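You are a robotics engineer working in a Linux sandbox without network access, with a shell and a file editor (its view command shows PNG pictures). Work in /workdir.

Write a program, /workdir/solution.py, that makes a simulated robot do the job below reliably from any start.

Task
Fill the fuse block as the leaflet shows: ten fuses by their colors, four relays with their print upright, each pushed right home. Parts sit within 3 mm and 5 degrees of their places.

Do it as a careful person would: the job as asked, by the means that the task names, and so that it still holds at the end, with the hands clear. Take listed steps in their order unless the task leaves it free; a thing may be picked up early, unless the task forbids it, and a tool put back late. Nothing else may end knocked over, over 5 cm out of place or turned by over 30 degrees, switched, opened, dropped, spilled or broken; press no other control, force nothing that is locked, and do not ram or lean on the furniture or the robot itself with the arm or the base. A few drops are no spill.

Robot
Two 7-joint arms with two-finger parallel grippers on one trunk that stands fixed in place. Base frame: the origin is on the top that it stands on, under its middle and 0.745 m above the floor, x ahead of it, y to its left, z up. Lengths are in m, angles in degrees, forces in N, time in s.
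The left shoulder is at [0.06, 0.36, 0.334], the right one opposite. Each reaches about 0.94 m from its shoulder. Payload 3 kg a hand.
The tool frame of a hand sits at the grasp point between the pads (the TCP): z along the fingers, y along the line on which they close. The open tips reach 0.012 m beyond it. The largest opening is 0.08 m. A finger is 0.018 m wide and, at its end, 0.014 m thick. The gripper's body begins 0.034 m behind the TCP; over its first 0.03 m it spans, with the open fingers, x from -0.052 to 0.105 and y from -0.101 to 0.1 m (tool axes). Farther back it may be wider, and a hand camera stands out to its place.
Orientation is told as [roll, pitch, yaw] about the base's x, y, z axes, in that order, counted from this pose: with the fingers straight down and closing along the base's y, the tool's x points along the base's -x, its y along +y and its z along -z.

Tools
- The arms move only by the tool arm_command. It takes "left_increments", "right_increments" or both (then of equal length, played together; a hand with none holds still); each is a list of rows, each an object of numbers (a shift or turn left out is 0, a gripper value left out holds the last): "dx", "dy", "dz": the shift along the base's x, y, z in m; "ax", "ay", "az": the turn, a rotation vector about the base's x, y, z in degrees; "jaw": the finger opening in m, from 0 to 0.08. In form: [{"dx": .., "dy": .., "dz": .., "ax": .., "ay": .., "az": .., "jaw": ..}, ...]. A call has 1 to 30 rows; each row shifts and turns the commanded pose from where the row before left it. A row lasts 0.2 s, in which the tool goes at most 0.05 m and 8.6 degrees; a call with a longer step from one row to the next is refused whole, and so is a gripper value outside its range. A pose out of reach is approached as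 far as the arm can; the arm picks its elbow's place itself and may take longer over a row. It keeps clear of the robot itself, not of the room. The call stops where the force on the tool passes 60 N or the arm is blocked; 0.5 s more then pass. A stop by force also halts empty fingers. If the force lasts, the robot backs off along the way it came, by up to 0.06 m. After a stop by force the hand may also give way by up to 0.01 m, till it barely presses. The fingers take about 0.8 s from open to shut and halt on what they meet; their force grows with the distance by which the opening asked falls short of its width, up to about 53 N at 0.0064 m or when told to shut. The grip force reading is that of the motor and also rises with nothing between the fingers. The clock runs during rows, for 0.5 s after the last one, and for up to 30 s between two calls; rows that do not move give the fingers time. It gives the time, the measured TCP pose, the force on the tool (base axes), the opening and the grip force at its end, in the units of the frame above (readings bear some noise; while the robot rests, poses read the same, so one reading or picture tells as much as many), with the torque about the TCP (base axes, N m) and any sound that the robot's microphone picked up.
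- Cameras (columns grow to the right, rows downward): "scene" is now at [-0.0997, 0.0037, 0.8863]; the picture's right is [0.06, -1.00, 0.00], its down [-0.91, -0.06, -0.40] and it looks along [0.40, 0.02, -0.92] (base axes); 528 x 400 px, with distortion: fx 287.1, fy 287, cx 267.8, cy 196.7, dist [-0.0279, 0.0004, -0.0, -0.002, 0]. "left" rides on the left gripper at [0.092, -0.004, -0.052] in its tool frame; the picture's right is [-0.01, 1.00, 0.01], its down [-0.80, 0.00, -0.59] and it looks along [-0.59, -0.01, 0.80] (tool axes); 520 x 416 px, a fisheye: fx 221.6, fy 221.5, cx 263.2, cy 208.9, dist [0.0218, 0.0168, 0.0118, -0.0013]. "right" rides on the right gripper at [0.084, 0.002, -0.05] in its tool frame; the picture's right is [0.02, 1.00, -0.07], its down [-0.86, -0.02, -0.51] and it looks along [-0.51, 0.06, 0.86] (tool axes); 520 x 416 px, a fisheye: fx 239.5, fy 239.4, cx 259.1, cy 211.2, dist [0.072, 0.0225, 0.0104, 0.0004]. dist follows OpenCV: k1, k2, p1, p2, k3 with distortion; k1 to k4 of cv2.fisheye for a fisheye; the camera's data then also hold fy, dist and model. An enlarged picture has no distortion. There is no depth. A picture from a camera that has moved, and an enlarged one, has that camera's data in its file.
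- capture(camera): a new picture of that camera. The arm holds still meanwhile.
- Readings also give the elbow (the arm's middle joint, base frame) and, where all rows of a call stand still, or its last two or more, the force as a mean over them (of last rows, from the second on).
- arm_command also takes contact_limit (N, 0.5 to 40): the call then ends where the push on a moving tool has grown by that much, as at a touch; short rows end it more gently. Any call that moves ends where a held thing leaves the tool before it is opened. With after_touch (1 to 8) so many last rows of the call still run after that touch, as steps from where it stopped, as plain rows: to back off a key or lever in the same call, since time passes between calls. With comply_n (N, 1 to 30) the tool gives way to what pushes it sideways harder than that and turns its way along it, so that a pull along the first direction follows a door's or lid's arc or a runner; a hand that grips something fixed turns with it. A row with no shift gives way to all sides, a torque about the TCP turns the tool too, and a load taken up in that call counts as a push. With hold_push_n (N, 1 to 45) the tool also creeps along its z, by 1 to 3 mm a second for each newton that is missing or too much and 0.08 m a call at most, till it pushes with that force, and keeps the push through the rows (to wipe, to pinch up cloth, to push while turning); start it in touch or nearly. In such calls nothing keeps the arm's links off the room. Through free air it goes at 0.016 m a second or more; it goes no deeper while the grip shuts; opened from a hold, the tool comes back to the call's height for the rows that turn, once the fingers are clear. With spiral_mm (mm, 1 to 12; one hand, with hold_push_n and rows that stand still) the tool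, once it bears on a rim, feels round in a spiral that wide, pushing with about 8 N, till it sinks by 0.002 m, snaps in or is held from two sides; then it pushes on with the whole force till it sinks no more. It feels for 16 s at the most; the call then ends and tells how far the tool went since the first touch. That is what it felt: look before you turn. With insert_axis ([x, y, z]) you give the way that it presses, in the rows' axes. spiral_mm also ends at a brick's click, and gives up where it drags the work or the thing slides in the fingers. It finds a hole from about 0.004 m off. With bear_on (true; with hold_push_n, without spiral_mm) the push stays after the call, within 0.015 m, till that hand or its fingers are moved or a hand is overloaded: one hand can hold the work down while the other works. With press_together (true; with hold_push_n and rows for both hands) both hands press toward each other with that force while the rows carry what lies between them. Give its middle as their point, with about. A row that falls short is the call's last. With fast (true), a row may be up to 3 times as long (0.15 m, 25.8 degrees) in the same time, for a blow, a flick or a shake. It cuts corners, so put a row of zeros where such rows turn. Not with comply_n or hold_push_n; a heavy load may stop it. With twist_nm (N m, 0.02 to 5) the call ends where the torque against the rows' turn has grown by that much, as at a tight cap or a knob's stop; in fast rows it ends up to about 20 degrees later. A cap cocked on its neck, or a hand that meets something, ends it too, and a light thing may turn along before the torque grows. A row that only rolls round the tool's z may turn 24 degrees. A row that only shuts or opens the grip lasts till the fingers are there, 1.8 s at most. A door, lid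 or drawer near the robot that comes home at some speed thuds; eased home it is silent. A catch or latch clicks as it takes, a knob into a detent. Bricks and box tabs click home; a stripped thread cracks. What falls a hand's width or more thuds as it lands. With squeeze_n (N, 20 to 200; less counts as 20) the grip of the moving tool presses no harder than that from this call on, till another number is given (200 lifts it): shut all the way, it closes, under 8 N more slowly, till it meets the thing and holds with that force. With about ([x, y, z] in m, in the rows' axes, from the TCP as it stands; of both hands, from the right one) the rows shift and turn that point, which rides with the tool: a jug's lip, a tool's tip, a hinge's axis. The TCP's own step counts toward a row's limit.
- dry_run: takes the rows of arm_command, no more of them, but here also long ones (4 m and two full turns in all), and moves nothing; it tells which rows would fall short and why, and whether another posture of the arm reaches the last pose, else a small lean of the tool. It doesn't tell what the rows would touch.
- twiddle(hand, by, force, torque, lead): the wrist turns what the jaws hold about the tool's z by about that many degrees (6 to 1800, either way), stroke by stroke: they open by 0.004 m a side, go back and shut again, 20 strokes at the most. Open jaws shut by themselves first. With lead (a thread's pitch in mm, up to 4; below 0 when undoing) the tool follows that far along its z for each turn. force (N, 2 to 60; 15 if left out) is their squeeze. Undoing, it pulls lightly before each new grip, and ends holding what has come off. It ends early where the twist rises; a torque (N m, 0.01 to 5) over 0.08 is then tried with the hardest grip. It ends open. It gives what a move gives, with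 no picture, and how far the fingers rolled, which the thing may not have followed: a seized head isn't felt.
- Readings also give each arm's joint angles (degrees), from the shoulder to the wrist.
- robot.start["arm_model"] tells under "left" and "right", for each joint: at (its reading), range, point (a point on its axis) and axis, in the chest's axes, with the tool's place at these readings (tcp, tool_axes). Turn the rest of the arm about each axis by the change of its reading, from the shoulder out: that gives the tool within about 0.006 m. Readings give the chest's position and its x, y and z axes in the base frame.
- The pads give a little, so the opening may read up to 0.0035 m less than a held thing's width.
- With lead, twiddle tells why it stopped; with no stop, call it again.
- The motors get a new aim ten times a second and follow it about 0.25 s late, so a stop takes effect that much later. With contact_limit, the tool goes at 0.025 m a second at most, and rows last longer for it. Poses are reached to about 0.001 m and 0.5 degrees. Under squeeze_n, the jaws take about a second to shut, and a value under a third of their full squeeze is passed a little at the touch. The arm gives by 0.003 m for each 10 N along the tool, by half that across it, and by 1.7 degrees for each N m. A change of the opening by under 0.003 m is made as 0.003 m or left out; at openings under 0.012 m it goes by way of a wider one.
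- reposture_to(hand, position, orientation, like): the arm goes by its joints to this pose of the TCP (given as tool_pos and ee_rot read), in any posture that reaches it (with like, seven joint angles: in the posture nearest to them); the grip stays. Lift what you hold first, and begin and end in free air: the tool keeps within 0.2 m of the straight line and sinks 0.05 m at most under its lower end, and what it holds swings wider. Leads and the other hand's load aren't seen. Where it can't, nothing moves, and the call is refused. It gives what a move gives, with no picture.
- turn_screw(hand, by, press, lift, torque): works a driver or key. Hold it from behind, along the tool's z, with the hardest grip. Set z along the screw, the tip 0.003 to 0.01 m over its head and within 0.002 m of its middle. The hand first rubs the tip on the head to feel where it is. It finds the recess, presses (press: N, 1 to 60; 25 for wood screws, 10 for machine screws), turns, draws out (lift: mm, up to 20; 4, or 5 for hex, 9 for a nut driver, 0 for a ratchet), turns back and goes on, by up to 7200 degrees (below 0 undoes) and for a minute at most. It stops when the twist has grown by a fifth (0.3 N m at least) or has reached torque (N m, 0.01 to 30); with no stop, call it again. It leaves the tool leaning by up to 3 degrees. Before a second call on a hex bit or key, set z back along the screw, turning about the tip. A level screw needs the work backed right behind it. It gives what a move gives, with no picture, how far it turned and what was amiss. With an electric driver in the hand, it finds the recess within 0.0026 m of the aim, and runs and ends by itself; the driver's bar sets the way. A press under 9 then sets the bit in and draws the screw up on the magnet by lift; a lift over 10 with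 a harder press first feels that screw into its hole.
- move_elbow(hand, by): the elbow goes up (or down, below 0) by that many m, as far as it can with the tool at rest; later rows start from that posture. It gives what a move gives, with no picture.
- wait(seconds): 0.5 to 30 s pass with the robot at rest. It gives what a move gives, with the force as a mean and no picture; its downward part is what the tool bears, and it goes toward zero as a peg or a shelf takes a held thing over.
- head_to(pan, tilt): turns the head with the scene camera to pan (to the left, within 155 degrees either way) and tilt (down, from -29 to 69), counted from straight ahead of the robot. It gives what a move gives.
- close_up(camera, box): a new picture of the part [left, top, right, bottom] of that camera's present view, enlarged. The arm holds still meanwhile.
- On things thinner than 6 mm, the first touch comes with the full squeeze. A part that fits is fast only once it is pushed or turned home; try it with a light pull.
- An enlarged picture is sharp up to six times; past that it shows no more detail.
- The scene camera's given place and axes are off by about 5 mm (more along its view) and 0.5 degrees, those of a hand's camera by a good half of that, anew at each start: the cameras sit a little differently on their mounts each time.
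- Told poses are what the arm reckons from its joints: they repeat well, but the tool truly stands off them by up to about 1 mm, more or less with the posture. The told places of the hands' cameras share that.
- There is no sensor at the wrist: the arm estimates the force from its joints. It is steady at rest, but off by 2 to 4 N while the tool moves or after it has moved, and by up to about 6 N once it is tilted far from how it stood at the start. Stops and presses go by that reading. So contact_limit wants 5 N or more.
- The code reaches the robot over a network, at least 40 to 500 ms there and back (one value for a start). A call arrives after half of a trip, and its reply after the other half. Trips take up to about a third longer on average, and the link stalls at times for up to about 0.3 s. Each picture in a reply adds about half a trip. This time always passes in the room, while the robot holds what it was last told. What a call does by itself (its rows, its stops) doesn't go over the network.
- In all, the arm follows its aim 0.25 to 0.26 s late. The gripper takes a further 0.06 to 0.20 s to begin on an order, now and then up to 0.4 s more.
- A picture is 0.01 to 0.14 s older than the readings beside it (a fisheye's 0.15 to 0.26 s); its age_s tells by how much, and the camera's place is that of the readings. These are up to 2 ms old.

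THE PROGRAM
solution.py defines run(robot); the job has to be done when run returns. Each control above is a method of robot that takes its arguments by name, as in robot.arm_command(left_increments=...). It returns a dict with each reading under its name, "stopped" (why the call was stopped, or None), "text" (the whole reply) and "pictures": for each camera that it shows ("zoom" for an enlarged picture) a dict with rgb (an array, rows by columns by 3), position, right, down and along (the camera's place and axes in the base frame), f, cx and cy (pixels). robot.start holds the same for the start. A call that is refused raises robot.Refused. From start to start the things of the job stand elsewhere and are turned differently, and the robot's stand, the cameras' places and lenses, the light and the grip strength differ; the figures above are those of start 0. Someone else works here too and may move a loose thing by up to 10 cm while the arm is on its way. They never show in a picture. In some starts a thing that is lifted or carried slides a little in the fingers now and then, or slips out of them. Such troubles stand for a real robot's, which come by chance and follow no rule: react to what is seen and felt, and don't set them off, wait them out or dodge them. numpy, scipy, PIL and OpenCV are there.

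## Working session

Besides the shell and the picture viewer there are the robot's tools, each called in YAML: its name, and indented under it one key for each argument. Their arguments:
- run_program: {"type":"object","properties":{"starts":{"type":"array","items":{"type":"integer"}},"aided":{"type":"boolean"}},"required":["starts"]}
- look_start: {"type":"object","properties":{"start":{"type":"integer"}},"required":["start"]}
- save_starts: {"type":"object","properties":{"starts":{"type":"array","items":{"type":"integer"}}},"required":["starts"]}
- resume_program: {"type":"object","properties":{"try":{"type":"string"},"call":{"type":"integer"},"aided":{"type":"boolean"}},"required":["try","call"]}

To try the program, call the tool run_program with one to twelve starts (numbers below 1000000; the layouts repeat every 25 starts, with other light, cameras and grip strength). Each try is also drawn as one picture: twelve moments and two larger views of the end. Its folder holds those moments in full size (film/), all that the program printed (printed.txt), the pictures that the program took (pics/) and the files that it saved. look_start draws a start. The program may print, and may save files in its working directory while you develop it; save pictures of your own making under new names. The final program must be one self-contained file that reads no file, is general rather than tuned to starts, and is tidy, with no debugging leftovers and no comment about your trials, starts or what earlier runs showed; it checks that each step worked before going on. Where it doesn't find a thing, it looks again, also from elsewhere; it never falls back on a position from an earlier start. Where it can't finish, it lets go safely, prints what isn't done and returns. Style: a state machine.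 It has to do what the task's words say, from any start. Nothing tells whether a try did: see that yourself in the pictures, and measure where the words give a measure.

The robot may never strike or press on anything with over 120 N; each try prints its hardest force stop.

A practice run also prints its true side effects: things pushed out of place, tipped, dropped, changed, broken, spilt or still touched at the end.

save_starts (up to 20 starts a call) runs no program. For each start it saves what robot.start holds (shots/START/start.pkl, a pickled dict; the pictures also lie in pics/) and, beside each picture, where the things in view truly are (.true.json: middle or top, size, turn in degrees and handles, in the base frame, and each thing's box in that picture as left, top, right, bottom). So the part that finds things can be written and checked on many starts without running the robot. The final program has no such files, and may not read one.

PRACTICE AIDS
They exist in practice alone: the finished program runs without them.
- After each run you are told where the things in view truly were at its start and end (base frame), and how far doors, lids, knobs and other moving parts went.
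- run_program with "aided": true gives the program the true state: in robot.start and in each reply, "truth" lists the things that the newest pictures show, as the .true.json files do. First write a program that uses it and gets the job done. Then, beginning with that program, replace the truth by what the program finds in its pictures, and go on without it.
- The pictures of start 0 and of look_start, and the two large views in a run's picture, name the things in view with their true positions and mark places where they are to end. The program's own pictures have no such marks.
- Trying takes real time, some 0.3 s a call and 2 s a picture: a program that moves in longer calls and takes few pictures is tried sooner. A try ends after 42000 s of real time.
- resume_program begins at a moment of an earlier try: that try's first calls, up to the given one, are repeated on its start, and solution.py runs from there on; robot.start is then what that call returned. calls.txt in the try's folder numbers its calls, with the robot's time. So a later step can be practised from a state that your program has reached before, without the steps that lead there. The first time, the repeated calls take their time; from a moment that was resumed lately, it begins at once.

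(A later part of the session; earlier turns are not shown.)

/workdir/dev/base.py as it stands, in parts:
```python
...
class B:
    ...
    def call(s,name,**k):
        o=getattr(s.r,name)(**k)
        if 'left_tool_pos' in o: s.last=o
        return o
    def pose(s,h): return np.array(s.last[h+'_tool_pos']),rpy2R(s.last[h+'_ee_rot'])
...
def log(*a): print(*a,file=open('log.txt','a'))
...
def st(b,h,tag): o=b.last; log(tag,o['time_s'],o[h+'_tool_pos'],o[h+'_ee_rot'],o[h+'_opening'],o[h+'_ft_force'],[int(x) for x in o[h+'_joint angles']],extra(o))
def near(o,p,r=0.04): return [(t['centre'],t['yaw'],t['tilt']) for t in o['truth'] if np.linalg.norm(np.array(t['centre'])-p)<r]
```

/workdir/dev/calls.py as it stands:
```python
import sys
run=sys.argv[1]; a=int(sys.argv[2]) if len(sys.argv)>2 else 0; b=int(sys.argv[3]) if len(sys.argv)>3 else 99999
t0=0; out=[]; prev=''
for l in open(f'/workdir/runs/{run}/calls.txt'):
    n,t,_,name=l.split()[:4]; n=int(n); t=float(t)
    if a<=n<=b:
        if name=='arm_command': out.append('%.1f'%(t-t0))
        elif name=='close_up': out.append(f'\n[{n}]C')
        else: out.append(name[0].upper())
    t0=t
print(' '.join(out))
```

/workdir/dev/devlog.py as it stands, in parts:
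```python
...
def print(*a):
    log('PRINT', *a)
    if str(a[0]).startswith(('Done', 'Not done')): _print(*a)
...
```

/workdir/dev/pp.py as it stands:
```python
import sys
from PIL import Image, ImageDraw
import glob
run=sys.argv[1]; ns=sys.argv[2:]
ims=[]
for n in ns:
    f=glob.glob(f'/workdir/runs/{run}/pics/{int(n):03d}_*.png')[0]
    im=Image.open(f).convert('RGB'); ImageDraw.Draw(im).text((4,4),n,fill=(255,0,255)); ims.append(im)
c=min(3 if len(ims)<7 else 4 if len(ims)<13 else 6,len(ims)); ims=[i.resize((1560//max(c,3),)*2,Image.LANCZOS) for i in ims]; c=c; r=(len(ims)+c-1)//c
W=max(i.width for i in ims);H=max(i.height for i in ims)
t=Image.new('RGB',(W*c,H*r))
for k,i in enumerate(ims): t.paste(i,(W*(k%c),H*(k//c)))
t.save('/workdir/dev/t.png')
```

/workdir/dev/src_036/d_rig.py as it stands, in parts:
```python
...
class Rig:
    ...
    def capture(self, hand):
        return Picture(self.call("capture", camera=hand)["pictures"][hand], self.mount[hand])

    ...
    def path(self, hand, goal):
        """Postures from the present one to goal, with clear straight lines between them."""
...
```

```bash
cd /workdir; grep -A24 -m1 "== INSERT fuse" runs/033_start127/log.txt | cut -c1-170; T=$(grep -A14 -m1 "== INSERT fuse" runs/033_start127/log.txt | grep went | awk '{print $2}'); grep " $T s" runs/033_start127/calls.txt; grep -n "def pressing" -A16 dev/src/h_plan.py; grep -n "def grip_use" -B45 -A40 dev/src/h_plan.py
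```

```text
== INSERT fuse 2 from the left
   #863 1629.2 repos l [0.4784, 0.1135, 0.1499] [0.4, -14.1, -70.2] 0.0445 [-0.9, -3.0, -1.1] [-35, 12, 62, 147, -4, 16, -41] dq 1 
   #864 1631.7 repos l [0.5159, 0.3544, 0.208] [7.3, 2.9, -43.2] 0.0445 [-0.1, -1.3, -0.4] [-35, -6, 38, 146, -5, 36, -36] dq 2 
   #865 1634.0 repos l [0.2999, 0.6188, 0.36] [0.1, -0.1, -0.1] 0.0445 [-0.3, -0.6, -1.4] [-37, -36, -8, 148, -5, 67, -42] dq 1 
   #866 1638.0 repos r [0.4925, -0.4115, 0.2022] [-24.1, 15.6, 77.4] 0.0267 [1.3, -2.3, 1.2] [-55, -17, 50, 160, -29, 9, -55] dq 1 
   REFUSED reposture_to reposture_to was refused: it found no way there; nothing moved {'position': [0.311, -0.428, 0.124], 'orientation': [0.0, 0.0, 89.12], 'like': [-12
   #867 1640.8 repos r [0.4695, -0.4007, 0.1656] [-26.6, 11.6, 86.2] 0.0267 [2.1, 0.9, -0.9] [-88, -18, 72, 158, -79, -10, -18] dq 5 
   REFUSED reposture_to reposture_to was refused: it found no way there; nothing moved {'position': [0.311, -0.428, 0.124], 'orientation': [0.0, 0.0, 89.12], 'like': [-12
   #868 1642.8 repos r [0.4025, -0.4039, 0.1345] [-16.4, 5.3, 89.9] 0.0267 [-0.3, 0.5, -0.2] [-105, -19, 84, 156, -110, -21, 5] dq 2 
   #869 1644.4 repos r [0.3104, -0.4277, 0.1249] [0.0, 0.2, 89.1] 0.0267 [2.2, -0.8, -1.2] [-120, -20, 93, 154, -137, -31, 26] dq 2 
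   #870 dry every row is in reach
   #871 1645.7 arm_c r [0.2958, -0.4234, 0.1241] [-0.1, 0.2, 89.1] 0.0267 [0.3, 1.0, 1.3] [-115, -19, 88, 157, -139, -29, 26]  
   #872 1647.2 arm_c r [0.2961, -0.4239, 0.0922] [0.0, 0.2, 89.1] 0.0267 [0.0, -3.2, -0.6] [-133, -18, 105, 158, -131, -24, 17]  
   #873 close_up right [174, 208, 366, 388] wall 1823 cpu 295
  GRIP 0.63 [-0.8  1.   2.4] [ 0.2 -0.8  0.3] 
  GRIP 0.67 [-2.5  1.   3.8] [ 0.3  1.6 -0.4] *
  GRIP 0.67 [-2.6  1.   3.8] [0.5 1.4 0.2] 
   #874 1650.0 arm_c r [0.2965, -0.4258, 0.068] [0.3, -1.6, 88.7] 0.0267 [-0.6, 0.3, -1.1] [-149, -20, 118, 159, -121, -22, 4]  
   #875 1651.8 arm_c r [0.2965, -0.4263, 0.0624] [0.3, -1.6, 88.7] 0.0267 [0.1, -1.8, 2.1] [-152, -20, 121, 159, -118, -21, 1]  stopped in row 5 (right hand): TOUCH; the 
   #876 1658.6 arm_c r [0.2952, -0.4273, 0.0583] [-1.3, -2.5, 88.5] 0.0267 [0.6, 0.3, 1.9] [-159, -18, 125, 162, -111, -18, -8]  the right went: [-0.0014, -0.0007, -0.003
ENTERED 7.2
   #877 1660.0 arm_c r [0.2952, -0.4274, 0.0582] [-1.4, -2.6, 88.5] 0.0267 [0.4, -0.4, 12.2] [-160, -17, 125, 162, -111, -18, -9]  
   #878 1661.5 arm_c r [0.295, -0.4271, 0.0575] [-1.5, -2.7, 88.5] 0.0267 [0.6, -1.9, 19.3] [-158, -18, 123, 163, -108, -19, -12]  
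   #879 1662.9 arm_c r [0.2948, -0.4273, 0.0568] [-1.6, -2.8, 88.5] 0.0267 [1.2, -1.1, 27.5] [-158, -18, 122, 163, -106, -19, -14]  
   #880 1664.3 arm_c r [0.2949, -0.427, 0.0562] [-1.7, -2.9, 88.5] 0.0267 [0.8, 2.0, 34.7] [-157, -19, 121, 164, -104, -20, -16]  
284:    def pressing(self, seat):
285-        top = self.scene.home(seat).shifted(UP * (self.scene.shapes[seat.kind].half[2] + TIP))
286-        yaws = range(0, 360, 180 if seat.kind == "fuse" else 90)
287-        return cheapest(self.reachable([Plan(0.0, hand, top @ Pose(R=hand_axes(yaw)), shift=-GIVE * UP) for hand in HANDS for yaw in yaws]))
288-
289-    def onward_cost(self, hand, grip, seat, part):
290-        """The cost of getting the part into its seat from this grip. A relay can be stood down and taken anew."""
291-        handed = grip_use(part.shape, grip) == "give"
292-        if handed:
293-            hand, grip = OTHER[hand], taking_grip(part.shape, grip)
294-        key = (hand, seat, *grip.R.round(2).ravel(), *grip.p.round(3))
295-        if key not in self.insert_costs:
296-            self.insert_costs[key] = self.insertion(hand, grip, seat, part).cost
297-        return min(0.6 * self.insert_costs[key], 6.0 if handed and seat.kind == "relay" else np.inf)
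298-
299-    def pick(self, part, pose, seat=None):
300-        """How to take a part that rests at pose: so that it can go on to seat or, without one, anyhow."""
105-GIVE = 0.014  # how far the arm gives under a firm push
106-
107-
108-def hand_boxes(opening):
109-    """Six boxes for the fingers, then those for the rest of the hand, in the tool's frame."""
110-    inner = opening / 2 / MM
111-    spans = [((-wide, wide), (side * inner, side * (inner + thick)), along) for side in (1, -1)
112-             for wide, thick, along in ((9, 14.5, (-6, 12.3)), (10, 20, (-13, -6)), (11, 27, (-34, -13)))]
113-    spans += [((-24, 24), (-103, 103), (-130, -32)), ((-54, -24), (-20, 20), (-85, -43)),
114-              ((73, 103), (-25, 25), (-90, -47)), ((103, 115), (-25, 25), (-90, -58)),
115-              ((24, 73), (-20, 20), (-95, -65)),
116-              ((-46, 46), (-46, 46), (-250, -105))]
117-    return [Box(Pose(ends.mean(1)), np.ptp(ends, axis=1) / 2) for ends in np.array(spans) * MM]
118-
119-
120-def pad_reach(R, direction):
121-    """How far the pads of a tool with axes R reach beyond the TCP in a direction."""
122-    across, _, along = direction @ R
123-    return PAD_HALF * abs(across) + max(TIP * along, -PAD_BACK * along)
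124-
125-
126-def above(tool):
127-    """The pose straight above at which the whole hand is at travelling height."""
128-    lowest = min(tool(box.corners())[:, 2].min() for box in hand_boxes(0.04))
129-    return tool.shifted(UP * max(TRAVEL_HEIGHT + 0.012 - lowest, 0))
130-
131-
132-def entry(hand, tool):
133-    """Where travel ends on the way to a pose: above it, but aside from the mast and the arms' feet."""
134-    pose = above(tool)
135-    for y, keep in ((0, 0.19), (0.36 * SIDE[hand], 0.26), (-0.36 * SIDE[hand], 0.28)):
136-        away = (pose.p - [0.06 * bool(y), y, 0]) * [1, 1, 0]
137-        pose = pose.shifted(unit(away) * max(keep - np.linalg.norm(away), 0))
138-    return pose
139-
140-
141-def grip_width(shape, grip):
142-    return abs(grip.R[:, 1]).round() @ (2 * (shape.half - grip.p * UP))
143-
144-
145-def free_top(shape, grip):
146-    """How much of the body's top end the pads leave free."""
147-    return shape.half[2] - grip.p[2] - pad_reach(grip.R, UP)
148-
149-
150:def grip_use(shape, grip, spare=0.0):
151-    """What a grip is good for, with so much to spare: to insert the part, to give it to the other hand, or only to move it."""
152-    camera, closing, along = grip.R[2]
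153-    if along < -0.8 and shape.half[2] + grip.p[2] - pad_reach(grip.R, -UP) > 3 * MM + spare:
154-        return "insert"
155-    if abs(closing) < 0.3 and along > -0.17 and camera < 0.17 and free_top(shape, grip) > 8 * MM + spare:
156-        return "give"
157-    return "move"
158-
159-
160-def grips(shape, pose):
161-    """The ways to take a resting part from above, as (cost, grip)."""
162-    axes, plumb = np.eye(3), abs(pose.R[2]).argmax()
163-    down = -axes[plumb] * np.sign(pose.R[2, plumb])
164-    deepest = min(2 * shape.half[plumb] - 1.8 * MM, (17 if plumb == 2 else 21) * MM)
165-    depths = [deepest] + [depth for depth in (14 * MM, 8 * MM) if depth < deepest]
166-    pad = grid(np.arange(-8.5, 9), [0], np.arange(-5.2, 12)) * MM
167-    for closing, side in itertools.permutations({0, 1, 2} - {plumb}):
168-        if shape.name == "fuse" and closing == 0:
169-            continue
170-        for flip, pitch, depth in itertools.product((1, -1), (0, 12, -12, 27, -27, 42), depths):
171-            y = flip * axes[closing]
172-            R = turn(y, pitch) @ np.stack([np.cross(y, down), y, down], 1)
173-            if closing == 2:
174-                shifts = [(1.2, -UP * shape.pin_length / 2)] if depth == deepest else []
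175-            elif side == 2:
176-                shifts = [(0.0, 0 * UP), (0.4, 6 * MM * UP), (0.0, UP * (shape.half[2] - 13.4 * MM - pad_reach(R, UP)))]
177-            else:
178-                shifts = [(0.4 * abs(way), 6 * MM * way * axes[side]) for way in (0, 1, -1)]
179-            for cost, shift in shifts:
180-                grip = Pose(shift + down * (depth - shape.half[plumb] - pad_reach(R, down)), R)
181-                covered = (abs(grip(pad)) < shape.half).all(1).sum()
182-                if covered > 35:
183-                    yield cost + abs(pitch) / 30 + 30 / covered, grip
184-
185-
186-def taking_grip(shape, giving):
187-    """The grip from the top with which the other hand takes a part over."""
188-    y = -giving.R[:, 1].round()
189-    depth = min(free_top(shape, giving) - 2.5 * MM, 13 * MM)
190-    return Pose(UP * (shape.half[2] - depth + TIP), np.stack([np.cross(UP, y), y, -UP], 1))
```

```bash
cd /workdir; python - <<'E'
import glob,os
run='036_start1005'
c=[int(l.split()[0]) for l in open(f'runs/{run}/calls.txt') if 'close_up' in l]
p=sorted(int(os.path.basename(f).split('_')[0]) for f in glob.glob(f'runs/{run}/pics/*_zoom.png'))
m=dict(zip(p,c)); print({k:m[k] for k in (521,570,851,866,904)})
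E
python dev/calls.py 036_start1005 790 860;  python dev/pp.py 036_start1005 521 866 851 507 852 508 && echo ok
```

```text
{521: 473, 570: 520, 851: 793, 866: 807, 904: 844}
R R 1.1 
[793]C 
[794]C 1.1 1.6 1.3 1.2 1.3 R R R R D 0.8 1.0 
[807]C 2.0 1.7 17.2 1.1 1.2 1.1 1.2 1.2 1.1 1.2 1.1 1.2 1.1 1.2 1.1 1.2 1.6 0.9 1.6 R D 1.1 0.8 3.0 1.1 1.2 1.1 1.2 1.1 1.2 1.1 1.2 1.0 0.8 1.5 R 
[844]C R 
[846]C R 
[848]C R R R R 
[853]C R 
[855]C R 
[857]C R D 1.0
ok
```

View /workdir/dev/t.png

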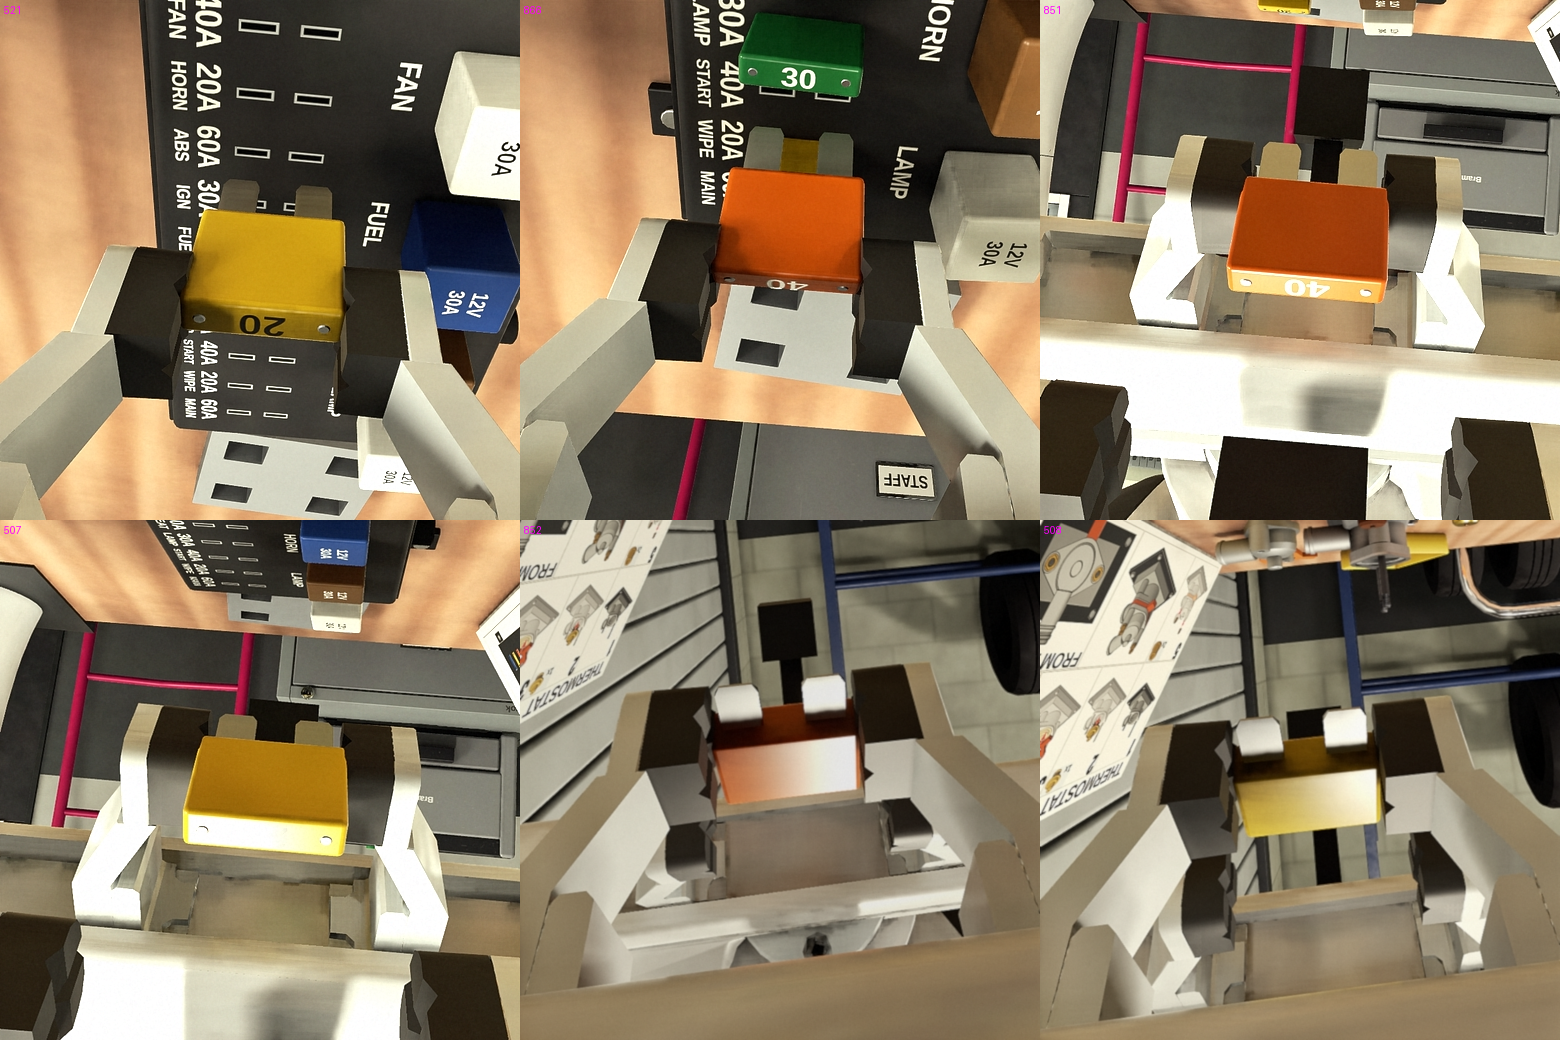

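```bash
cd /workdir; cat runs/03[2-5]*/log.txt | grep " went" | sed 's/.*hand): //' | sort | uniq -c; grep -n "1658.6 s" runs/033_start127/calls.txt
cat > dev/x_snap2.py <<'E'

import re
def run(robot):
    b=B(robot); o=robot.start
    h=min(('left','right'),key=lambda h:o[h+'_tool_pos'][2])
    def cmd(rows,**k): return b.call('arm_command',**{h+'_increments':rows},**k)
    def F(): return np.array(b.last[h+'_ft_force'])
    def P(): return np.array(b.last[h+'_tool_pos'])
    def tr():
        o=robot.capture(camera=h); log('   truth',near(o,p0-[0,0,.02],.018))
    aim=[P()]; p0=P(); R=b.pose(h)[1]
    def go(d,n=1,still=2,**k):
        o=cmd([dict(dx=d[0]/n,dy=d[1]/n,dz=d[2]/n)]*n+[{}]*still,**k)
        aim[0]=P() if o['stopped'] else aim[0]+d
        return o
    def to(p,**k): return go(p-aim[0],max(1,int(np.ceil(np.linalg.norm(p-aim[0])/0.005))),**k)
    def push(tag,most=50):
        load=np.zeros(3); tr=[]; rest=F()*[1,1,0]
        for i in range(22):
            o=go(np.r_[0.2*load[:2],-2]*1e-3); load=F()-rest; tr.append('%.1f/%.0f'%(P()[2]*1e3,load[2]))
            if o['stopped'] or 'snap' in o['text'] or load[2]>most: break
        log(tag,'snap' in o['text'],'PEAK',re.findall(r'limit at (\d+)',o['text']),' '.join(tr),b.last[h+'_finger_force'])
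        to(P()); return 'snap' in o['text']
    def jaw(w,s=200): cmd([dict(jaw=w),{}],squeeze_n=s)
    def wiggle(d):
        c=aim[0]; out=[]
        for s in (1,-1,0):
            to(c+s*d*R[:,1]); out.append('%.1f/%.1f'%((P()-c)@R[:,1]*1e3,F()@R[:,1]))
        log('wiggle',d,out,P()[2])
    def pull():
        jaw(0.04); to(home); jaw(0); tr=[]
        for i in range(14):
            go(np.array([0,0,.002])); tr.append('%.1f/%.0f'%(P()[2]*1e3,F()[2]))
            if P()[2]>home[2]+.007: break
        log('    pull',' '.join(tr)); to(home+[0,0,.010]); to(home+[0,0,.006])
    st(b,h,'start'); tr(); wiggle(.002); wiggle(.003); tr()
    home=p0-[0,0,.0055]
    for k in range(4):
        jaw(.04); to(home+[0,0,.03]); tr(); jaw(0); to(home+[0,0,.018]); ok=push('tips'); to(home+[0,0,.03]); tr()
        if not ok: return
        pull(); push('gently',8+3*k)
    for k in range(5):
        push('grip'); pull()
E
cat dev/base.py dev/x_snap2.py > solution.py
```

```text
      1    #1197 2001.6 arm_c l [0.3001, -0.069, 0.0588] [-1.3, -3.6, -97.1] 0.0269 [-3.5, -10.9, 6.8] [48, 21, 10, 139, -2, 17, -36]  the left went: [0.0002, -0.0013, -0.0025]
      1    #567 933.0 arm_c r [0.2677, 0.0217, 0.0583] [0.2, -2.3, 97.5] 0.0277 [2.3, -1.8, 11.2] [58, 16, 3, 149, 3, 12, -39]  the right went: [0.0003, -0.0008, -0.0029]
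    363 it sank and bears again, or is held from two sides
      1 the force on the tool passed its limit at 65 N 
876:876 1658.6 s arm_command
```

resume_program:
  try: "033_start127"
  call: 876
  aided: true

```text
start 127: the program ran to its end; ended at 1717 s after 37 calls; force stops 0; side effects: none; picture: runs/040_start127/film.png
truly, at the start (base frame, m): maxi fuse middle [0.287, -0.148, -0.004], turned 98.0 degrees; maxi fuse middle [0.116, -0.196, -0.004], turned 150.0 degrees; maxi fuse middle [0.185, -0.287, -0.004], turned 69.0 degrees; maxi fuse middle [0.226, -0.227, -0.004], turned 12.0 degrees; maxi fuse middle [0.183, -0.416, -0.004], turned -26.0 degrees; maxi fuse middle [0.343, -0.203, -0.004], turned 28.0 degrees; maxi fuse middle [0.365, -0.326, 0.013], turned -179.0 degrees; maxi fuse middle [0.364, -0.279, 0.013], turned 1.0 degrees; maxi fuse middle [0.364, -0.303, 0.013], turned 1.0 degrees; maxi fuse middle [0.365, -0.35, 0.013], turned -179.0 degrees; cube relay middle [0.204, -0.62, 0.005], turned 18.0 degrees; cube relay middle [0.125, -0.672, 0.005], turned -45.0 degrees; cube relay middle [0.198, -0.565, 0.005], turned -86.0 degrees; cube relay middle [0.366, -0.788, 0.016], turned -176.0 degrees; outlet nut middle [0.455, -0.101, -0.003], turned -43.0 degrees; leaflet middle [0.64, 0.117, 0.127], turned -91.0 degrees
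truly, at the end (base frame, m): maxi fuse middle [0.287, -0.148, -0.004], turned 98.0 degrees; maxi fuse middle [0.294, -0.449, 0.034], turned -7.0 degrees; maxi fuse middle [0.185, -0.287, -0.004], turned 69.0 degrees; maxi fuse middle [0.226, -0.227, -0.004], turned 12.0 degrees; maxi fuse middle [0.105, -0.52, -0.004], turned -26.0 degrees; maxi fuse middle [0.343, -0.203, -0.004], turned 28.0 degrees; maxi fuse middle [0.365, -0.326, 0.013], turned -179.0 degrees; maxi fuse middle [0.364, -0.279, 0.013], turned 1.0 degrees; maxi fuse middle [0.364, -0.303, 0.013], turned 1.0 degrees; maxi fuse middle [0.365, -0.35, 0.013], turned -179.0 degrees; cube relay middle [0.349, -0.524, 0.037], turned -1.0 degrees; cube relay middle [0.348, -0.577, 0.037], turned -1.0 degrees; cube relay middle [0.351, -0.418, 0.037], turned -1.0 degrees; cube relay middle [0.35, -0.471, 0.037], turned -1.0 degrees; fuse holder middle [0.333, -0.303, 0.0], turned -89.0 degrees; leaflet middle [0.559, -0.463, 0.127], turned -92.0 degrees
```

resume_program:
  try: "036_start1005"
  call: 810
  aided: true

```text
start 1005: the program ran to its end; ended at 1257 s after 35 calls; force stops 0; side effects: none; picture: runs/041_start1005/film.png
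truly, at the start (base frame, m): maxi fuse middle [0.155, 0.138, 0.02], turned -143.0 degrees; maxi fuse middle [0.324, 0.181, 0.002], turned -107.0 degrees; maxi fuse middle [0.179, 0.097, 0.02], turned -148.0 degrees; maxi fuse middle [0.36, 0.105, 0.002], turned -33.0 degrees; maxi fuse middle [0.168, 0.035, 0.002], turned 22.0 degrees; maxi fuse middle [0.391, 0.318, 0.002], turned -60.0 degrees; maxi fuse middle [0.496, 0.217, 0.002], turned 60.0 degrees; maxi fuse middle [0.232, 0.13, 0.02], turned 37.0 degrees; maxi fuse middle [0.382, 0.221, 0.002], turned -88.0 degrees; maxi fuse middle [0.388, 0.174, 0.002], turned -78.0 degrees; cube relay middle [0.267, -0.251, 0.011], turned -69.0 degrees; cube relay middle [0.193, -0.245, 0.011], turned 126.0 degrees; cube relay middle [0.445, -0.275, 0.011], turned 79.0 degrees; cube relay middle [0.379, -0.284, 0.022], turned -5.0 degrees; leaflet middle [0.597, -0.08, 0.14], turned -89.0 degrees; outlet nut middle [0.47, 0.408, 0.004], turned -39.0 degrees
truly, at the end (base frame, m): maxi fuse middle [0.313, -0.043, 0.052], turned -175.0 degrees; maxi fuse middle [0.306, 0.022, 0.04], turned -175.0 degrees; maxi fuse middle [0.32, -0.123, 0.041], turned -175.0 degrees; maxi fuse middle [0.31, -0.019, 0.041], turned 5.0 degrees; maxi fuse middle [0.315, -0.081, 0.043], turned 5.0 degrees; maxi fuse middle [0.317, -0.102, 0.04], turned -173.0 degrees; maxi fuse middle [0.304, 0.043, 0.041], turned 5.0 degrees; maxi fuse middle [0.232, 0.13, 0.02], turned 37.0 degrees; maxi fuse middle [0.382, 0.221, 0.002], turned -88.0 degrees; maxi fuse middle [0.388, 0.174, 0.002], turned -78.0 degrees; cube relay middle [0.37, -0.072, 0.044], turned 5.0 degrees; cube relay middle [0.375, -0.124, 0.044], turned 5.0 degrees; cube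 relay middle [0.36, 0.034, 0.043], turned 5.0 degrees; cube relay middle [0.366, -0.019, 0.044], turned 5.0 degrees; relay holder middle [0.352, -0.257, 0.007], turned -92.0 degrees; fuse holder middle [0.206, 0.114, 0.007], turned -58.0 degrees
```

```bash
cd /workdir; cut -c1-330 runs/040_start127/log.txt runs/041_start1005/log.txt
```

```text
start 1663.8 [0.297, -0.4272, 0.0597] [1.4, -1.5, 89.2] 0.0265 [0.4, 0.9, 1.5] [-150, -23, 120, 158, -117, -23, 1] ['the right tool went since the first touch: [0.0004, -0.001, -0.0014]', 'stopped in row 1 (right hand): it sank and bears again, or is held from two sides; the commanded pose is now the measured one']
   truth [([0.296, -0.424, 0.042], 0.0, 4)]
wiggle 0.002 ['0.7/-4.8', '-0.2/3.7', '0.0/0.2'] 0.0609
wiggle 0.003 ['0.9/-6.2', '-0.2/8.4', '0.1/0.8'] 0.0607
   truth [([0.296, -0.424, 0.043], 0.0, 4)]
   truth []
tips False PEAK [] 70.2/2 68.0/1 66.0/0 64.2/0 62.2/-1 60.4/1 58.2/1 56.2/1 54.4/2 52.2/2 50.1/2 48.5/2 46.3/0 44.1/-1 42.7/4 42.4/13 42.1/18 42.0/28 42.0/37 41.9/44 41.7/52 38.1
   truth []
start 1216.9 [0.3201, -0.1098, 0.0595] [0.7, 8.1, -82.7] 0.0265 [1.3, 0.7, 0.7] [63, 28, -2, 123, -4, 35, -17] ['the left tool went since the first touch: [0.0016, -0.0022, -0.0108]', 'stopped in row 1 (left hand): it sank and bears again, or is held from two sides; the commanded pose is now the measured one']
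   truth [([0.32, -0.123, 0.04], -175.0, 2), ([0.318, -0.097, 0.046], -172.0, 53)]
wiggle 0.002 ['1.7/-0.7', '-1.8/2.0', '-0.1/-1.1'] 0.0594
wiggle 0.003 ['3.0/-0.1', '-3.6/0.6', '-2.1/-3.7'] 0.0593
   truth [([0.32, -0.123, 0.04], -175.0, 0), ([0.316, -0.098, 0.046], -173.0, 53)]
   truth [([0.32, -0.123, 0.04], -175.0, 0), ([0.317, -0.101, 0.041], -170.0, 74)]
tips False PEAK [] 69.7/1 67.5/1 65.7/1 63.9/2 62.2/2 61.8/6 61.8/11 61.6/15 61.5/17 61.1/20 60.7/24 60.4/29 60.0/31 59.4/34 57.1/33 57.0/38 57.0/42 56.9/46 56.9/50 45.0
   truth [([0.32, -0.123, 0.041], -175.0, 0), ([0.317, -0.102, 0.04], -173.0, 90)]
```

```bash
cd /workdir
python - <<'E'
s=open('dev/x_snap2.py').read()
i=s.index("    st(b,h,'start')")
s=s[:i]+'''    st(b,h,'start'); tr(); push('grip'); home=P()+[0,0,.0005]; tr()
    for k in range(6):
        pull(); push('grip')
    for most in (24,24,20,20,16,16,12,12,8):
        pull(); push('gently %d'%most,most); tr(); wiggle(.003)
        jaw(.04); tr(); to(home+[0,0,.03]); tr(); jaw(0); to(home+[0,0,.018]); ok=push('tips'); to(home+[0,0,.03]); tr()
        if not ok: return
'''
open('dev/x_snap2.py','w').write(s)
E
cat dev/base.py dev/x_snap2.py > solution.py
```

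```text
(no output)
```

resume_program:
  try: "033_start127"
  call: 876
  aided: true

```text
start 127: the program ran to its end; ended at 2240 s after 403 calls; force stops 0; side effects: none; picture: runs/042_start127/film.png
truly, at the start (base frame, m): maxi fuse middle [0.287, -0.148, -0.004], turned 98.0 degrees; maxi fuse middle [0.116, -0.196, -0.004], turned 150.0 degrees; maxi fuse middle [0.185, -0.287, -0.004], turned 69.0 degrees; maxi fuse middle [0.226, -0.227, -0.004], turned 12.0 degrees; maxi fuse middle [0.183, -0.416, -0.004], turned -26.0 degrees; maxi fuse middle [0.343, -0.203, -0.004], turned 28.0 degrees; maxi fuse middle [0.365, -0.326, 0.013], turned -179.0 degrees; maxi fuse middle [0.364, -0.279, 0.013], turned 1.0 degrees; maxi fuse middle [0.364, -0.303, 0.013], turned 1.0 degrees; maxi fuse middle [0.365, -0.35, 0.013], turned -179.0 degrees; cube relay middle [0.204, -0.62, 0.005], turned 18.0 degrees; cube relay middle [0.125, -0.672, 0.005], turned -45.0 degrees; cube relay middle [0.198, -0.565, 0.005], turned -86.0 degrees; cube relay middle [0.366, -0.788, 0.016], turned -176.0 degrees; outlet nut middle [0.455, -0.101, -0.003], turned -43.0 degrees; leaflet middle [0.64, 0.117, 0.127], turned -91.0 degrees
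truly, at the end (base frame, m): maxi fuse middle [0.287, -0.148, -0.004], turned 98.0 degrees; maxi fuse middle [0.296, -0.424, 0.034], turned -1.0 degrees; maxi fuse middle [0.185, -0.287, -0.004], turned 69.0 degrees; maxi fuse middle [0.226, -0.227, -0.004], turned 12.0 degrees; maxi fuse middle [0.105, -0.52, -0.004], turned -26.0 degrees; maxi fuse middle [0.343, -0.203, -0.004], turned 28.0 degrees; maxi fuse middle [0.365, -0.326, 0.013], turned -179.0 degrees; maxi fuse middle [0.364, -0.279, 0.013], turned 1.0 degrees; maxi fuse middle [0.364, -0.303, 0.013], turned 1.0 degrees; maxi fuse middle [0.365, -0.35, 0.013], turned -179.0 degrees; cube relay middle [0.349, -0.524, 0.037], turned -1.0 degrees; cube relay middle [0.348, -0.577, 0.037], turned -1.0 degrees; cube relay middle [0.351, -0.418, 0.037], turned -1.0 degrees; cube relay middle [0.35, -0.471, 0.037], turned -1.0 degrees; fuse holder middle [0.333, -0.303, 0.0], turned -89.0 degrees; leaflet middle [0.559, -0.463, 0.127], turned -92.0 degrees
```

```bash
cd /workdir; cut -c1-230 runs/042_start127/log.txt
```

```text
start 1663.8 [0.297, -0.4272, 0.0597] [1.4, -1.5, 89.2] 0.0265 [0.4, 0.9, 1.5] [-150, -23, 120, 158, -117, -23, 1] ['the right tool went since the first touch: [0.0004, -0.001, -0.0014]', 'stopped in row 1 (right hand): it sank an
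   truth [([0.296, -0.424, 0.042], 0.0, 4)]
grip True PEAK [] 59.7/9 58.5/12 57.9/20 56.8/22 56.2/28 55.9/35 51.4/24 50.2
   truth [([0.296, -0.424, 0.034], -1.0, 2)]
    pull 52.6/-3 52.6/-12 54.0/-16 59.2/-3
grip True PEAK [] 58.5/11 58.0/18 57.2/24 56.7/29 52.3/20 50.0
    pull 52.3/-7 52.5/-16 54.4/-16 59.5/-4
grip True PEAK [] 58.2/11 57.7/15 57.0/23 56.5/28 52.4/20 50.0
    pull 52.6/-3 52.6/-12 54.5/-15 59.1/-1
grip True PEAK [] 58.5/11 58.0/17 57.3/23 56.9/29 52.2/20 49.8
    pull 52.2/-9 52.4/-17 54.4/-18 59.3/-4
grip True PEAK [] 58.6/9 58.0/15 57.5/19 56.8/25 56.1/33 51.9/24 50.1
    pull 51.9/-9 52.1/-18 54.6/-17 58.8/-4 62.4/2
grip True PEAK [] 58.1/10 57.6/14 57.1/20 56.4/27 56.0/33 51.4/26 49.6
    pull 52.6/-5 52.6/-14 54.0/-18 56.1/-18 62.8/1
grip True PEAK [] 58.4/10 58.2/17 57.8/23 57.3/29 52.6/18 49.9
    pull 52.5/-4 52.6/-14 53.8/-18 55.9/-18 62.6/2
gently 24 False PEAK [] 58.5/10 58.2/15 57.4/21 57.1/27 50.6
   truth [([0.296, -0.423, 0.039], -1.0, 0)]
wiggle 0.003 ['0.3/-6.3', '-0.5/8.4', '-0.2/-0.9'] 0.0582
   truth [([0.296, -0.423, 0.04], -1.0, 0)]
   truth [([0.296, -0.423, 0.04], -1.0, 0)]
tips True PEAK [] 68.3/0 67.8/6 67.8/11 67.3/20 66.8/26 66.0/32 62.0/23 38.7
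   truth [([0.296, -0.423, 0.034], -1.0, 1)]
    pull 52.6/-10 52.9/-18 54.9/-16 59.8/-3
gently 24 False PEAK [] 59.0/11 58.4/15 58.0/22 57.2/28 50.0
   truth [([0.296, -0.423, 0.039], -1.0, 1)]
wiggle 0.003 ['0.5/-7.4', '-0.4/9.3', '0.0/1.1'] 0.0585
   truth [([0.296, -0.423, 0.04], -1.0, 1)]
   truth [([0.296, -0.423, 0.04], -1.0, 1)]
tips True PEAK [] 68.7/0 68.1/6 68.0/13 67.4/20 66.6/26 66.1/31 61.9/23 38.2
   truth [([0.296, -0.423, 0.034], -1.0, 1)]
    pull 52.6/-9 52.9/-16 55.0/-16 60.0/-2
gently 20 False PEAK [] 59.0/10 58.2/16 57.5/21 49.5
   truth [([0.296, -0.423, 0.039], -1.0, 1)]
wiggle 0.003 ['0.4/-6.1', '-0.2/9.0', '0.2/1.3'] 0.0585
   truth [([0.296, -0.423, 0.04], -1.0, 1)]
   truth [([0.296, -0.423, 0.04], -1.0, 1)]
tips True PEAK [] 68.7/-2 67.9/4 67.8/10 67.3/17 66.5/24 66.1/29 62.3/24 38.6
   truth [([0.296, -0.424, 0.034], -1.0, 1)]
    pull 52.8/-9 52.9/-17 54.7/-17 60.0/-3
gently 20 False PEAK [] 58.8/7 58.2/13 57.6/20 56.9/25 50.4
   truth [([0.296, -0.424, 0.039], -1.0, 1)]
wiggle 0.003 ['0.4/-7.1', '-0.2/8.9', '0.1/0.6'] 0.0582
   truth [([0.296, -0.424, 0.04], -1.0, 1)]
   truth [([0.296, -0.424, 0.04], -1.0, 1)]
tips True PEAK [] 69.1/0 68.0/6 67.9/14 67.5/20 66.9/25 66.0/32 62.3/22 38.3
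   truth [([0.296, -0.423, 0.034], -1.0, 1)]
    pull 52.8/-10 52.9/-19 54.8/-19 60.1/-4
gently 16 False PEAK [] 58.9/8 58.3/14 57.6/18 49.6
   truth [([0.296, -0.423, 0.04], -1.0, 1)]
wiggle 0.003 ['0.2/-5.2', '-0.6/7.6', '-0.3/0.2'] 0.0588
   truth [([0.296, -0.423, 0.04], -1.0, 1)]
   truth [([0.296, -0.423, 0.04], -1.0, 1)]
tips True PEAK [] 68.8/-0 68.4/4 68.2/12 67.4/18 67.0/22 66.1/31 62.2/20 38.4
   truth [([0.296, -0.424, 0.034], -1.0, 1)]
    pull 53.2/-8 53.3/-16 55.1/-17 60.1/-4
gently 16 False PEAK [] 59.5/8 58.7/14 58.0/22 49.7
   truth [([0.296, -0.424, 0.039], -1.0, 2)]
wiggle 0.003 ['0.5/-3.5', '-0.4/10.0', '-0.3/4.2'] 0.0592
   truth [([0.296, -0.424, 0.04], -1.0, 2)]
   truth [([0.296, -0.424, 0.04], -1.0, 2)]
tips True PEAK [] 68.8/1 68.4/6 68.2/12 67.4/18 66.9/22 66.5/29 62.4/21 39.1
   truth [([0.296, -0.424, 0.034], -1.0, 1)]
    pull 53.5/-7 53.6/-17 55.7/-16 60.7/-4
gently 12 False PEAK [] 59.8/8 59.1/15 50.0
   truth [([0.296, -0.423, 0.04], -1.0, 2)]
wiggle 0.003 ['0.5/-4.7', '-0.2/9.4', '0.0/4.6'] 0.0602
   truth [([0.296, -0.424, 0.041], -1.0, 2)]
   truth [([0.296, -0.424, 0.041], -1.0, 2)]
tips True PEAK [] 69.8/1 68.8/5 68.4/12 67.8/16 67.2/21 66.3/28 62.4/19 38.5
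   truth [([0.296, -0.424, 0.034], -1.0, 1)]
    pull 53.6/-8 53.6/-17 55.5/-18 60.3/-5
gently 12 False PEAK [] 59.8/7 59.4/13 50.3
   truth [([0.296, -0.423, 0.041], -1.0, 1)]
wiggle 0.003 ['0.4/-4.4', '-0.3/7.9', '-0.1/2.9'] 0.0604
   truth [([0.296, -0.423, 0.041], -1.0, 2)]
   truth [([0.296, -0.423, 0.041], -1.0, 2)]
tips True PEAK [] 69.9/-1 69.1/3 68.4/10 67.9/14 67.1/21 66.6/26 65.9/33 62.3/26 38.8
   truth [([0.296, -0.424, 0.034], -1.0, 1)]
    pull 54.3/-3 54.3/-12 55.3/-17 60.9/-6
gently 8 False PEAK [] 60.1/12 49.9
   truth [([0.296, -0.423, 0.041], -1.0, 1)]
wiggle 0.003 ['0.5/-3.3', '-0.5/11.2', '-0.3/5.6'] 0.0616
   truth [([0.296, -0.423, 0.041], -1.0, 1)]
   truth [([0.296, -0.423, 0.041], -1.0, 1)]
tips True PEAK [] 70.0/-0 69.3/5 68.2/10 67.7/14 67.0/21 66.5/27 66.0/32 62.1/24 38.2
   truth [([0.296, -0.424, 0.034], -1.0, 1)]
```

```bash
cd /workdir
cat dev/tconf.py | head -50; cat dev/src/c_cam.py | sed -n 20,60p; sed -n '/^class Seat/,$p' dev/src/g_scene.py | head -5; sed -n 1,100p dev/src/h_plan.py
```

```text
from lib import *
import re
def unplain(o,shapes=None):
    if isinstance(o,tuple) and o[0]=='Shape': return o[1]
    if isinstance(o,tuple) and isinstance(o[1],dict):
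        c=globals()[o[0]]; x=c.__new__(c); x.__dict__.update({k:unplain(v) for k,v in o[1].items()}); return x
    if isinstance(o,list): return [unplain(x) for x in o]
    return o
def scene_at(r,n):
    f=[f for f in sorted(glob.glob(f'/workdir/runs/{r}/s[0-9]*.pkl')) if int(f[-8:-4])<=n][-1]
    sc=unplain(pickle.load(open(f,'rb'))['scene']); sc.shapes=Scene(sc.block,sc.sheets).shapes
    for p in sc.parts: p.shape=sc.shapes[p.shape]
    return sc
if __name__=='__main__':
  for d in sorted(sum((glob.glob(f'/workdir/runs/{a}*') for a in sys.argv[1:]),[])):
    r=d.split('/')[-1]; P={p.n:p for p in pics(r)[0]}; ok=0
    for l in open(d+'/log.txt'):
        m=re.match(r'\s+#(\d+)',l)
        if m: n=int(m[1])
        if l.startswith('PLAN'): pos=np.array(re.findall(r'\[(.*?)\]',l)[0].split(),float); job=re.search(r'(fit|move|pinch|wipe)',l)[1]
        if l.startswith('CONFIRM'):
            sc=scene_at(r,n); part=min(sc.parts,key=lambda p:np.linalg.norm(p.pose.p-pos)); p=P[n]; out=[]
            for extra in ([],[Box(p.tool@b.pose,b.half) for b in hand_boxes(p.opening)[:6]]):
                f=Fitter([p],part.pose.p,screens=sc.screens(part.pose.p)+extra); w=f.weights(part.shape,part.pose).sum()
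                fit=f.fit(part.shape,part.pose,(0.8,0.8,0,0,0,1),levels=(0,1,1,2,2)); out.append((w,f.score(part.shape,fit),fit))
            gap=out[0][2].gap(out[1][2])[0]/MM
            if gap>0.4 or min(o[1] for o in out)<0.4 or out[1][0]<22: print(r,n,job,part.shape.name,'w %.0f->%.0f score %.2f->%.2f shift %.1f->%.1f'%(out[0][0],out[1][0],out[0][1],out[1][1],*[o[2].gap(part.pose)[0]/MM for o in out]))
            else: ok+=1
    print(r,'same',ok)

    def pixels(self, points, pose=None):
        pose = pose or self.pose
        q = (np.asarray(points, float) - pose.p) @ pose.R
        if self.k is None:
            return self.f * q[..., :2] / np.maximum(q[..., 2:], 1e-4) + self.c
        r = np.maximum(np.hypot(q[..., 0], q[..., 1]), 1e-9)
        angle = np.arctan2(r, q[..., 2])
        bent = angle * np.polyval(np.r_[self.k[::-1], 1], np.minimum(angle, 1.4) ** 2)
        return self.f * q[..., :2] * (bent / r)[..., None] + self.c

    def shows(self, points, border=2):
        uv = self.pixels(points)
        return ((uv >= border) & (uv <= np.array(self.rgb.shape[1::-1]) - 1 - border)).all(-1)

    def sample(self, points):
        return sample(self.rgb, self.pixels(points))


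def sample(image, uv):
    """Image values at pixel places uv (..., 2), as floats."""
    shape = uv.shape[:-1]
    places = np.clip(uv, -1e4, 1e4).reshape(-1, shape[-1], 2).astype(np.float32)
    values = cv2.remap(np.asarray(image, np.float32), places, None, cv2.INTER_LINEAR, borderMode=cv2.BORDER_REPLICATE)
    return values.reshape(shape + image.shape[2:])


class Mount:
    """How a camera sits on its hand: as told, and the error that calibration has found."""

    def __init__(self, data, tool):
        self.error, self.white = Pose(), np.ones(3)
        self.lens = Picture(data, self)
        self.told = tool.inverse() @ self.lens.told

    def tool_for(self, eye, target, yaw):
        """The tool's pose that puts the camera at eye, looking at target."""
        along = unit(np.subtract(target, eye))
        right = turn(UP, yaw) @ EY
        right = unit(right - along * (along @ right))
        return Pose(eye, np.stack([right, np.cross(along, right), along], 1)) @ self.told.inverse()
class Seat:
    kind: str
    number: int
    colour: np.ndarray
    step: int = 0


@dataclass(eq=False)
class Part:
    shape: Shape
    pose: Pose
    score: float
    colour: np.ndarray
    print_read: bool = False


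def precedence(score, shape):
    """Which of two fits at one place counts. The top of a relay alone looks much like a fuse."""
    return score + 0.1 * (shape.name == "relay")


class Scene:
    """What is known of the things on the table."""

    def __init__(self, block, sheets):
        self.block, self.sheets = block, sheets
        self.shapes = {"fuse": fuse_shape(block.scale), "relay": relay_shape(block.scale)}
        self.seats, self.parts, self.racks, self.bulky, self.clutter, self.misses = [], [], [], [], [], []
        self.spots, self.foreseeing = None, False
        # The hands meet beside the block, so that a part that slips doesn't fall among the seated ones.
        y = block.pose.p[1]
        self.meeting = np.array([0.35, np.clip(y - np.copysign(0.25, y), -0.13, 0.13), 0.17])

    @contextmanager
    def filled_up(self):
        """Within this, the block takes up the room that it will once it is full."""
        self.foreseeing = True
        yield
        self.foreseeing = False

    def home(self, seat):
        """The pose of a part that is right home in a seat."""
        place = self.block.at(SEATS[seat.kind][seat.number])
        return Pose(place + self.shapes[seat.kind].half[2] * UP, self.block.pose.R)

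    def add(self, part):
        """Note a part that was seen, unless a better fit is known at its place."""
        rivals = [other for other in self.parts if part and other.pose.gap(part.pose)[0] < 0.014]
        if part and all(precedence(part.score, part.shape) > precedence(other.score, other.shape) for other in rivals):
            self.parts = [other for other in self.parts if other not in rivals] + [part]

    def remove(self, part):
        self.parts = [other for other in self.parts if other is not part]

    def doubt(self, part):
        """It grows as a part's fit gets poorer, and with each time that nothing was got at its place."""
        return max(0, 0.6 - part.score + 0.1 * sum(np.linalg.norm(part.pose.p - miss) < 0.01 for miss in self.misses))

    def sure(self, part):
        return self.doubt(part) < 0.125

    def matches(self):
        """For each empty seat the loose part of its colour, as far as there is one."""
        seats = [seat for seat in self.seats if not seat.filled]
        gaps = np.array([[colour_gap(seat.colour, part.colour) + 9 * (seat.kind != part.shape.name) for part in self.parts]
                         for seat in seats]).reshape(len(seats), len(self.parts))
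        doubt = np.array([self.doubt(part) for part in self.parts])
        costs = np.where((gaps < 0.6) & (doubt < 0.45), gaps + doubt, 9)
        return {seats[i]: self.parts[j] for i, j in zip(*linear_sum_assignment(costs)) if costs[i, j] < 9}

    def complete(self, surely=False):
        """Whether a part is known for each empty seat."""
        known = [part for part in self.matches().values() if not surely or self.sure(part)]
        return len(known) == sum(not seat.filled for seat in self.seats)

    def seat_for(self, part):
        return next((seat for seat, match in self.matches().items() if match is part), None)

    def solids(self):
        """Boxes for all that has a known shape, but for the loose parts."""
        seated = [Box(self.home(seat), self.shapes[seat.kind].half) for seat in self.seats if seat.filled or self.foreseeing]
        return TRUNK + [sheet.box for sheet in self.sheets] + self.block.boxes + self.racks + self.bulky + seated

    def free(self, point):
        """Whether a loose part could have its middle there."""
        return min(box.distance(point) for box in self.solids()) > 2 * MM

    def screens(self, centre):
        """The boxes that may hide something at centre."""
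        return [Box(box.pose, box.half - MM) for box in self.solids()[len(TRUNK):] if 0 < box.distance(centre) < 0.07]

    def loose(self, without=None):
        return [box for part in self.parts if part is not without for box in part.shape.boxes(part.pose)]

    def obstacles(self, without=None):
        return self.solids() + self.clutter + self.loose(without)

    def room(self, tools, opening, without=None):
        """How far a hand at each of these poses is from the table and all things on it."""
        table, hand = [Box(Pose([0, 0, self.block.table - 0.1]), np.array([2, 2, 0.1]))], hand_boxes(opening)
        return np.min([box_gaps(tools, hand, self.obstacles(without)), box_gaps(tools, hand[6:], table),
                       box_gaps(tools, hand[:6], table) + 4 * MM], 0)


# ---------------------------------------------------------------- grips
```

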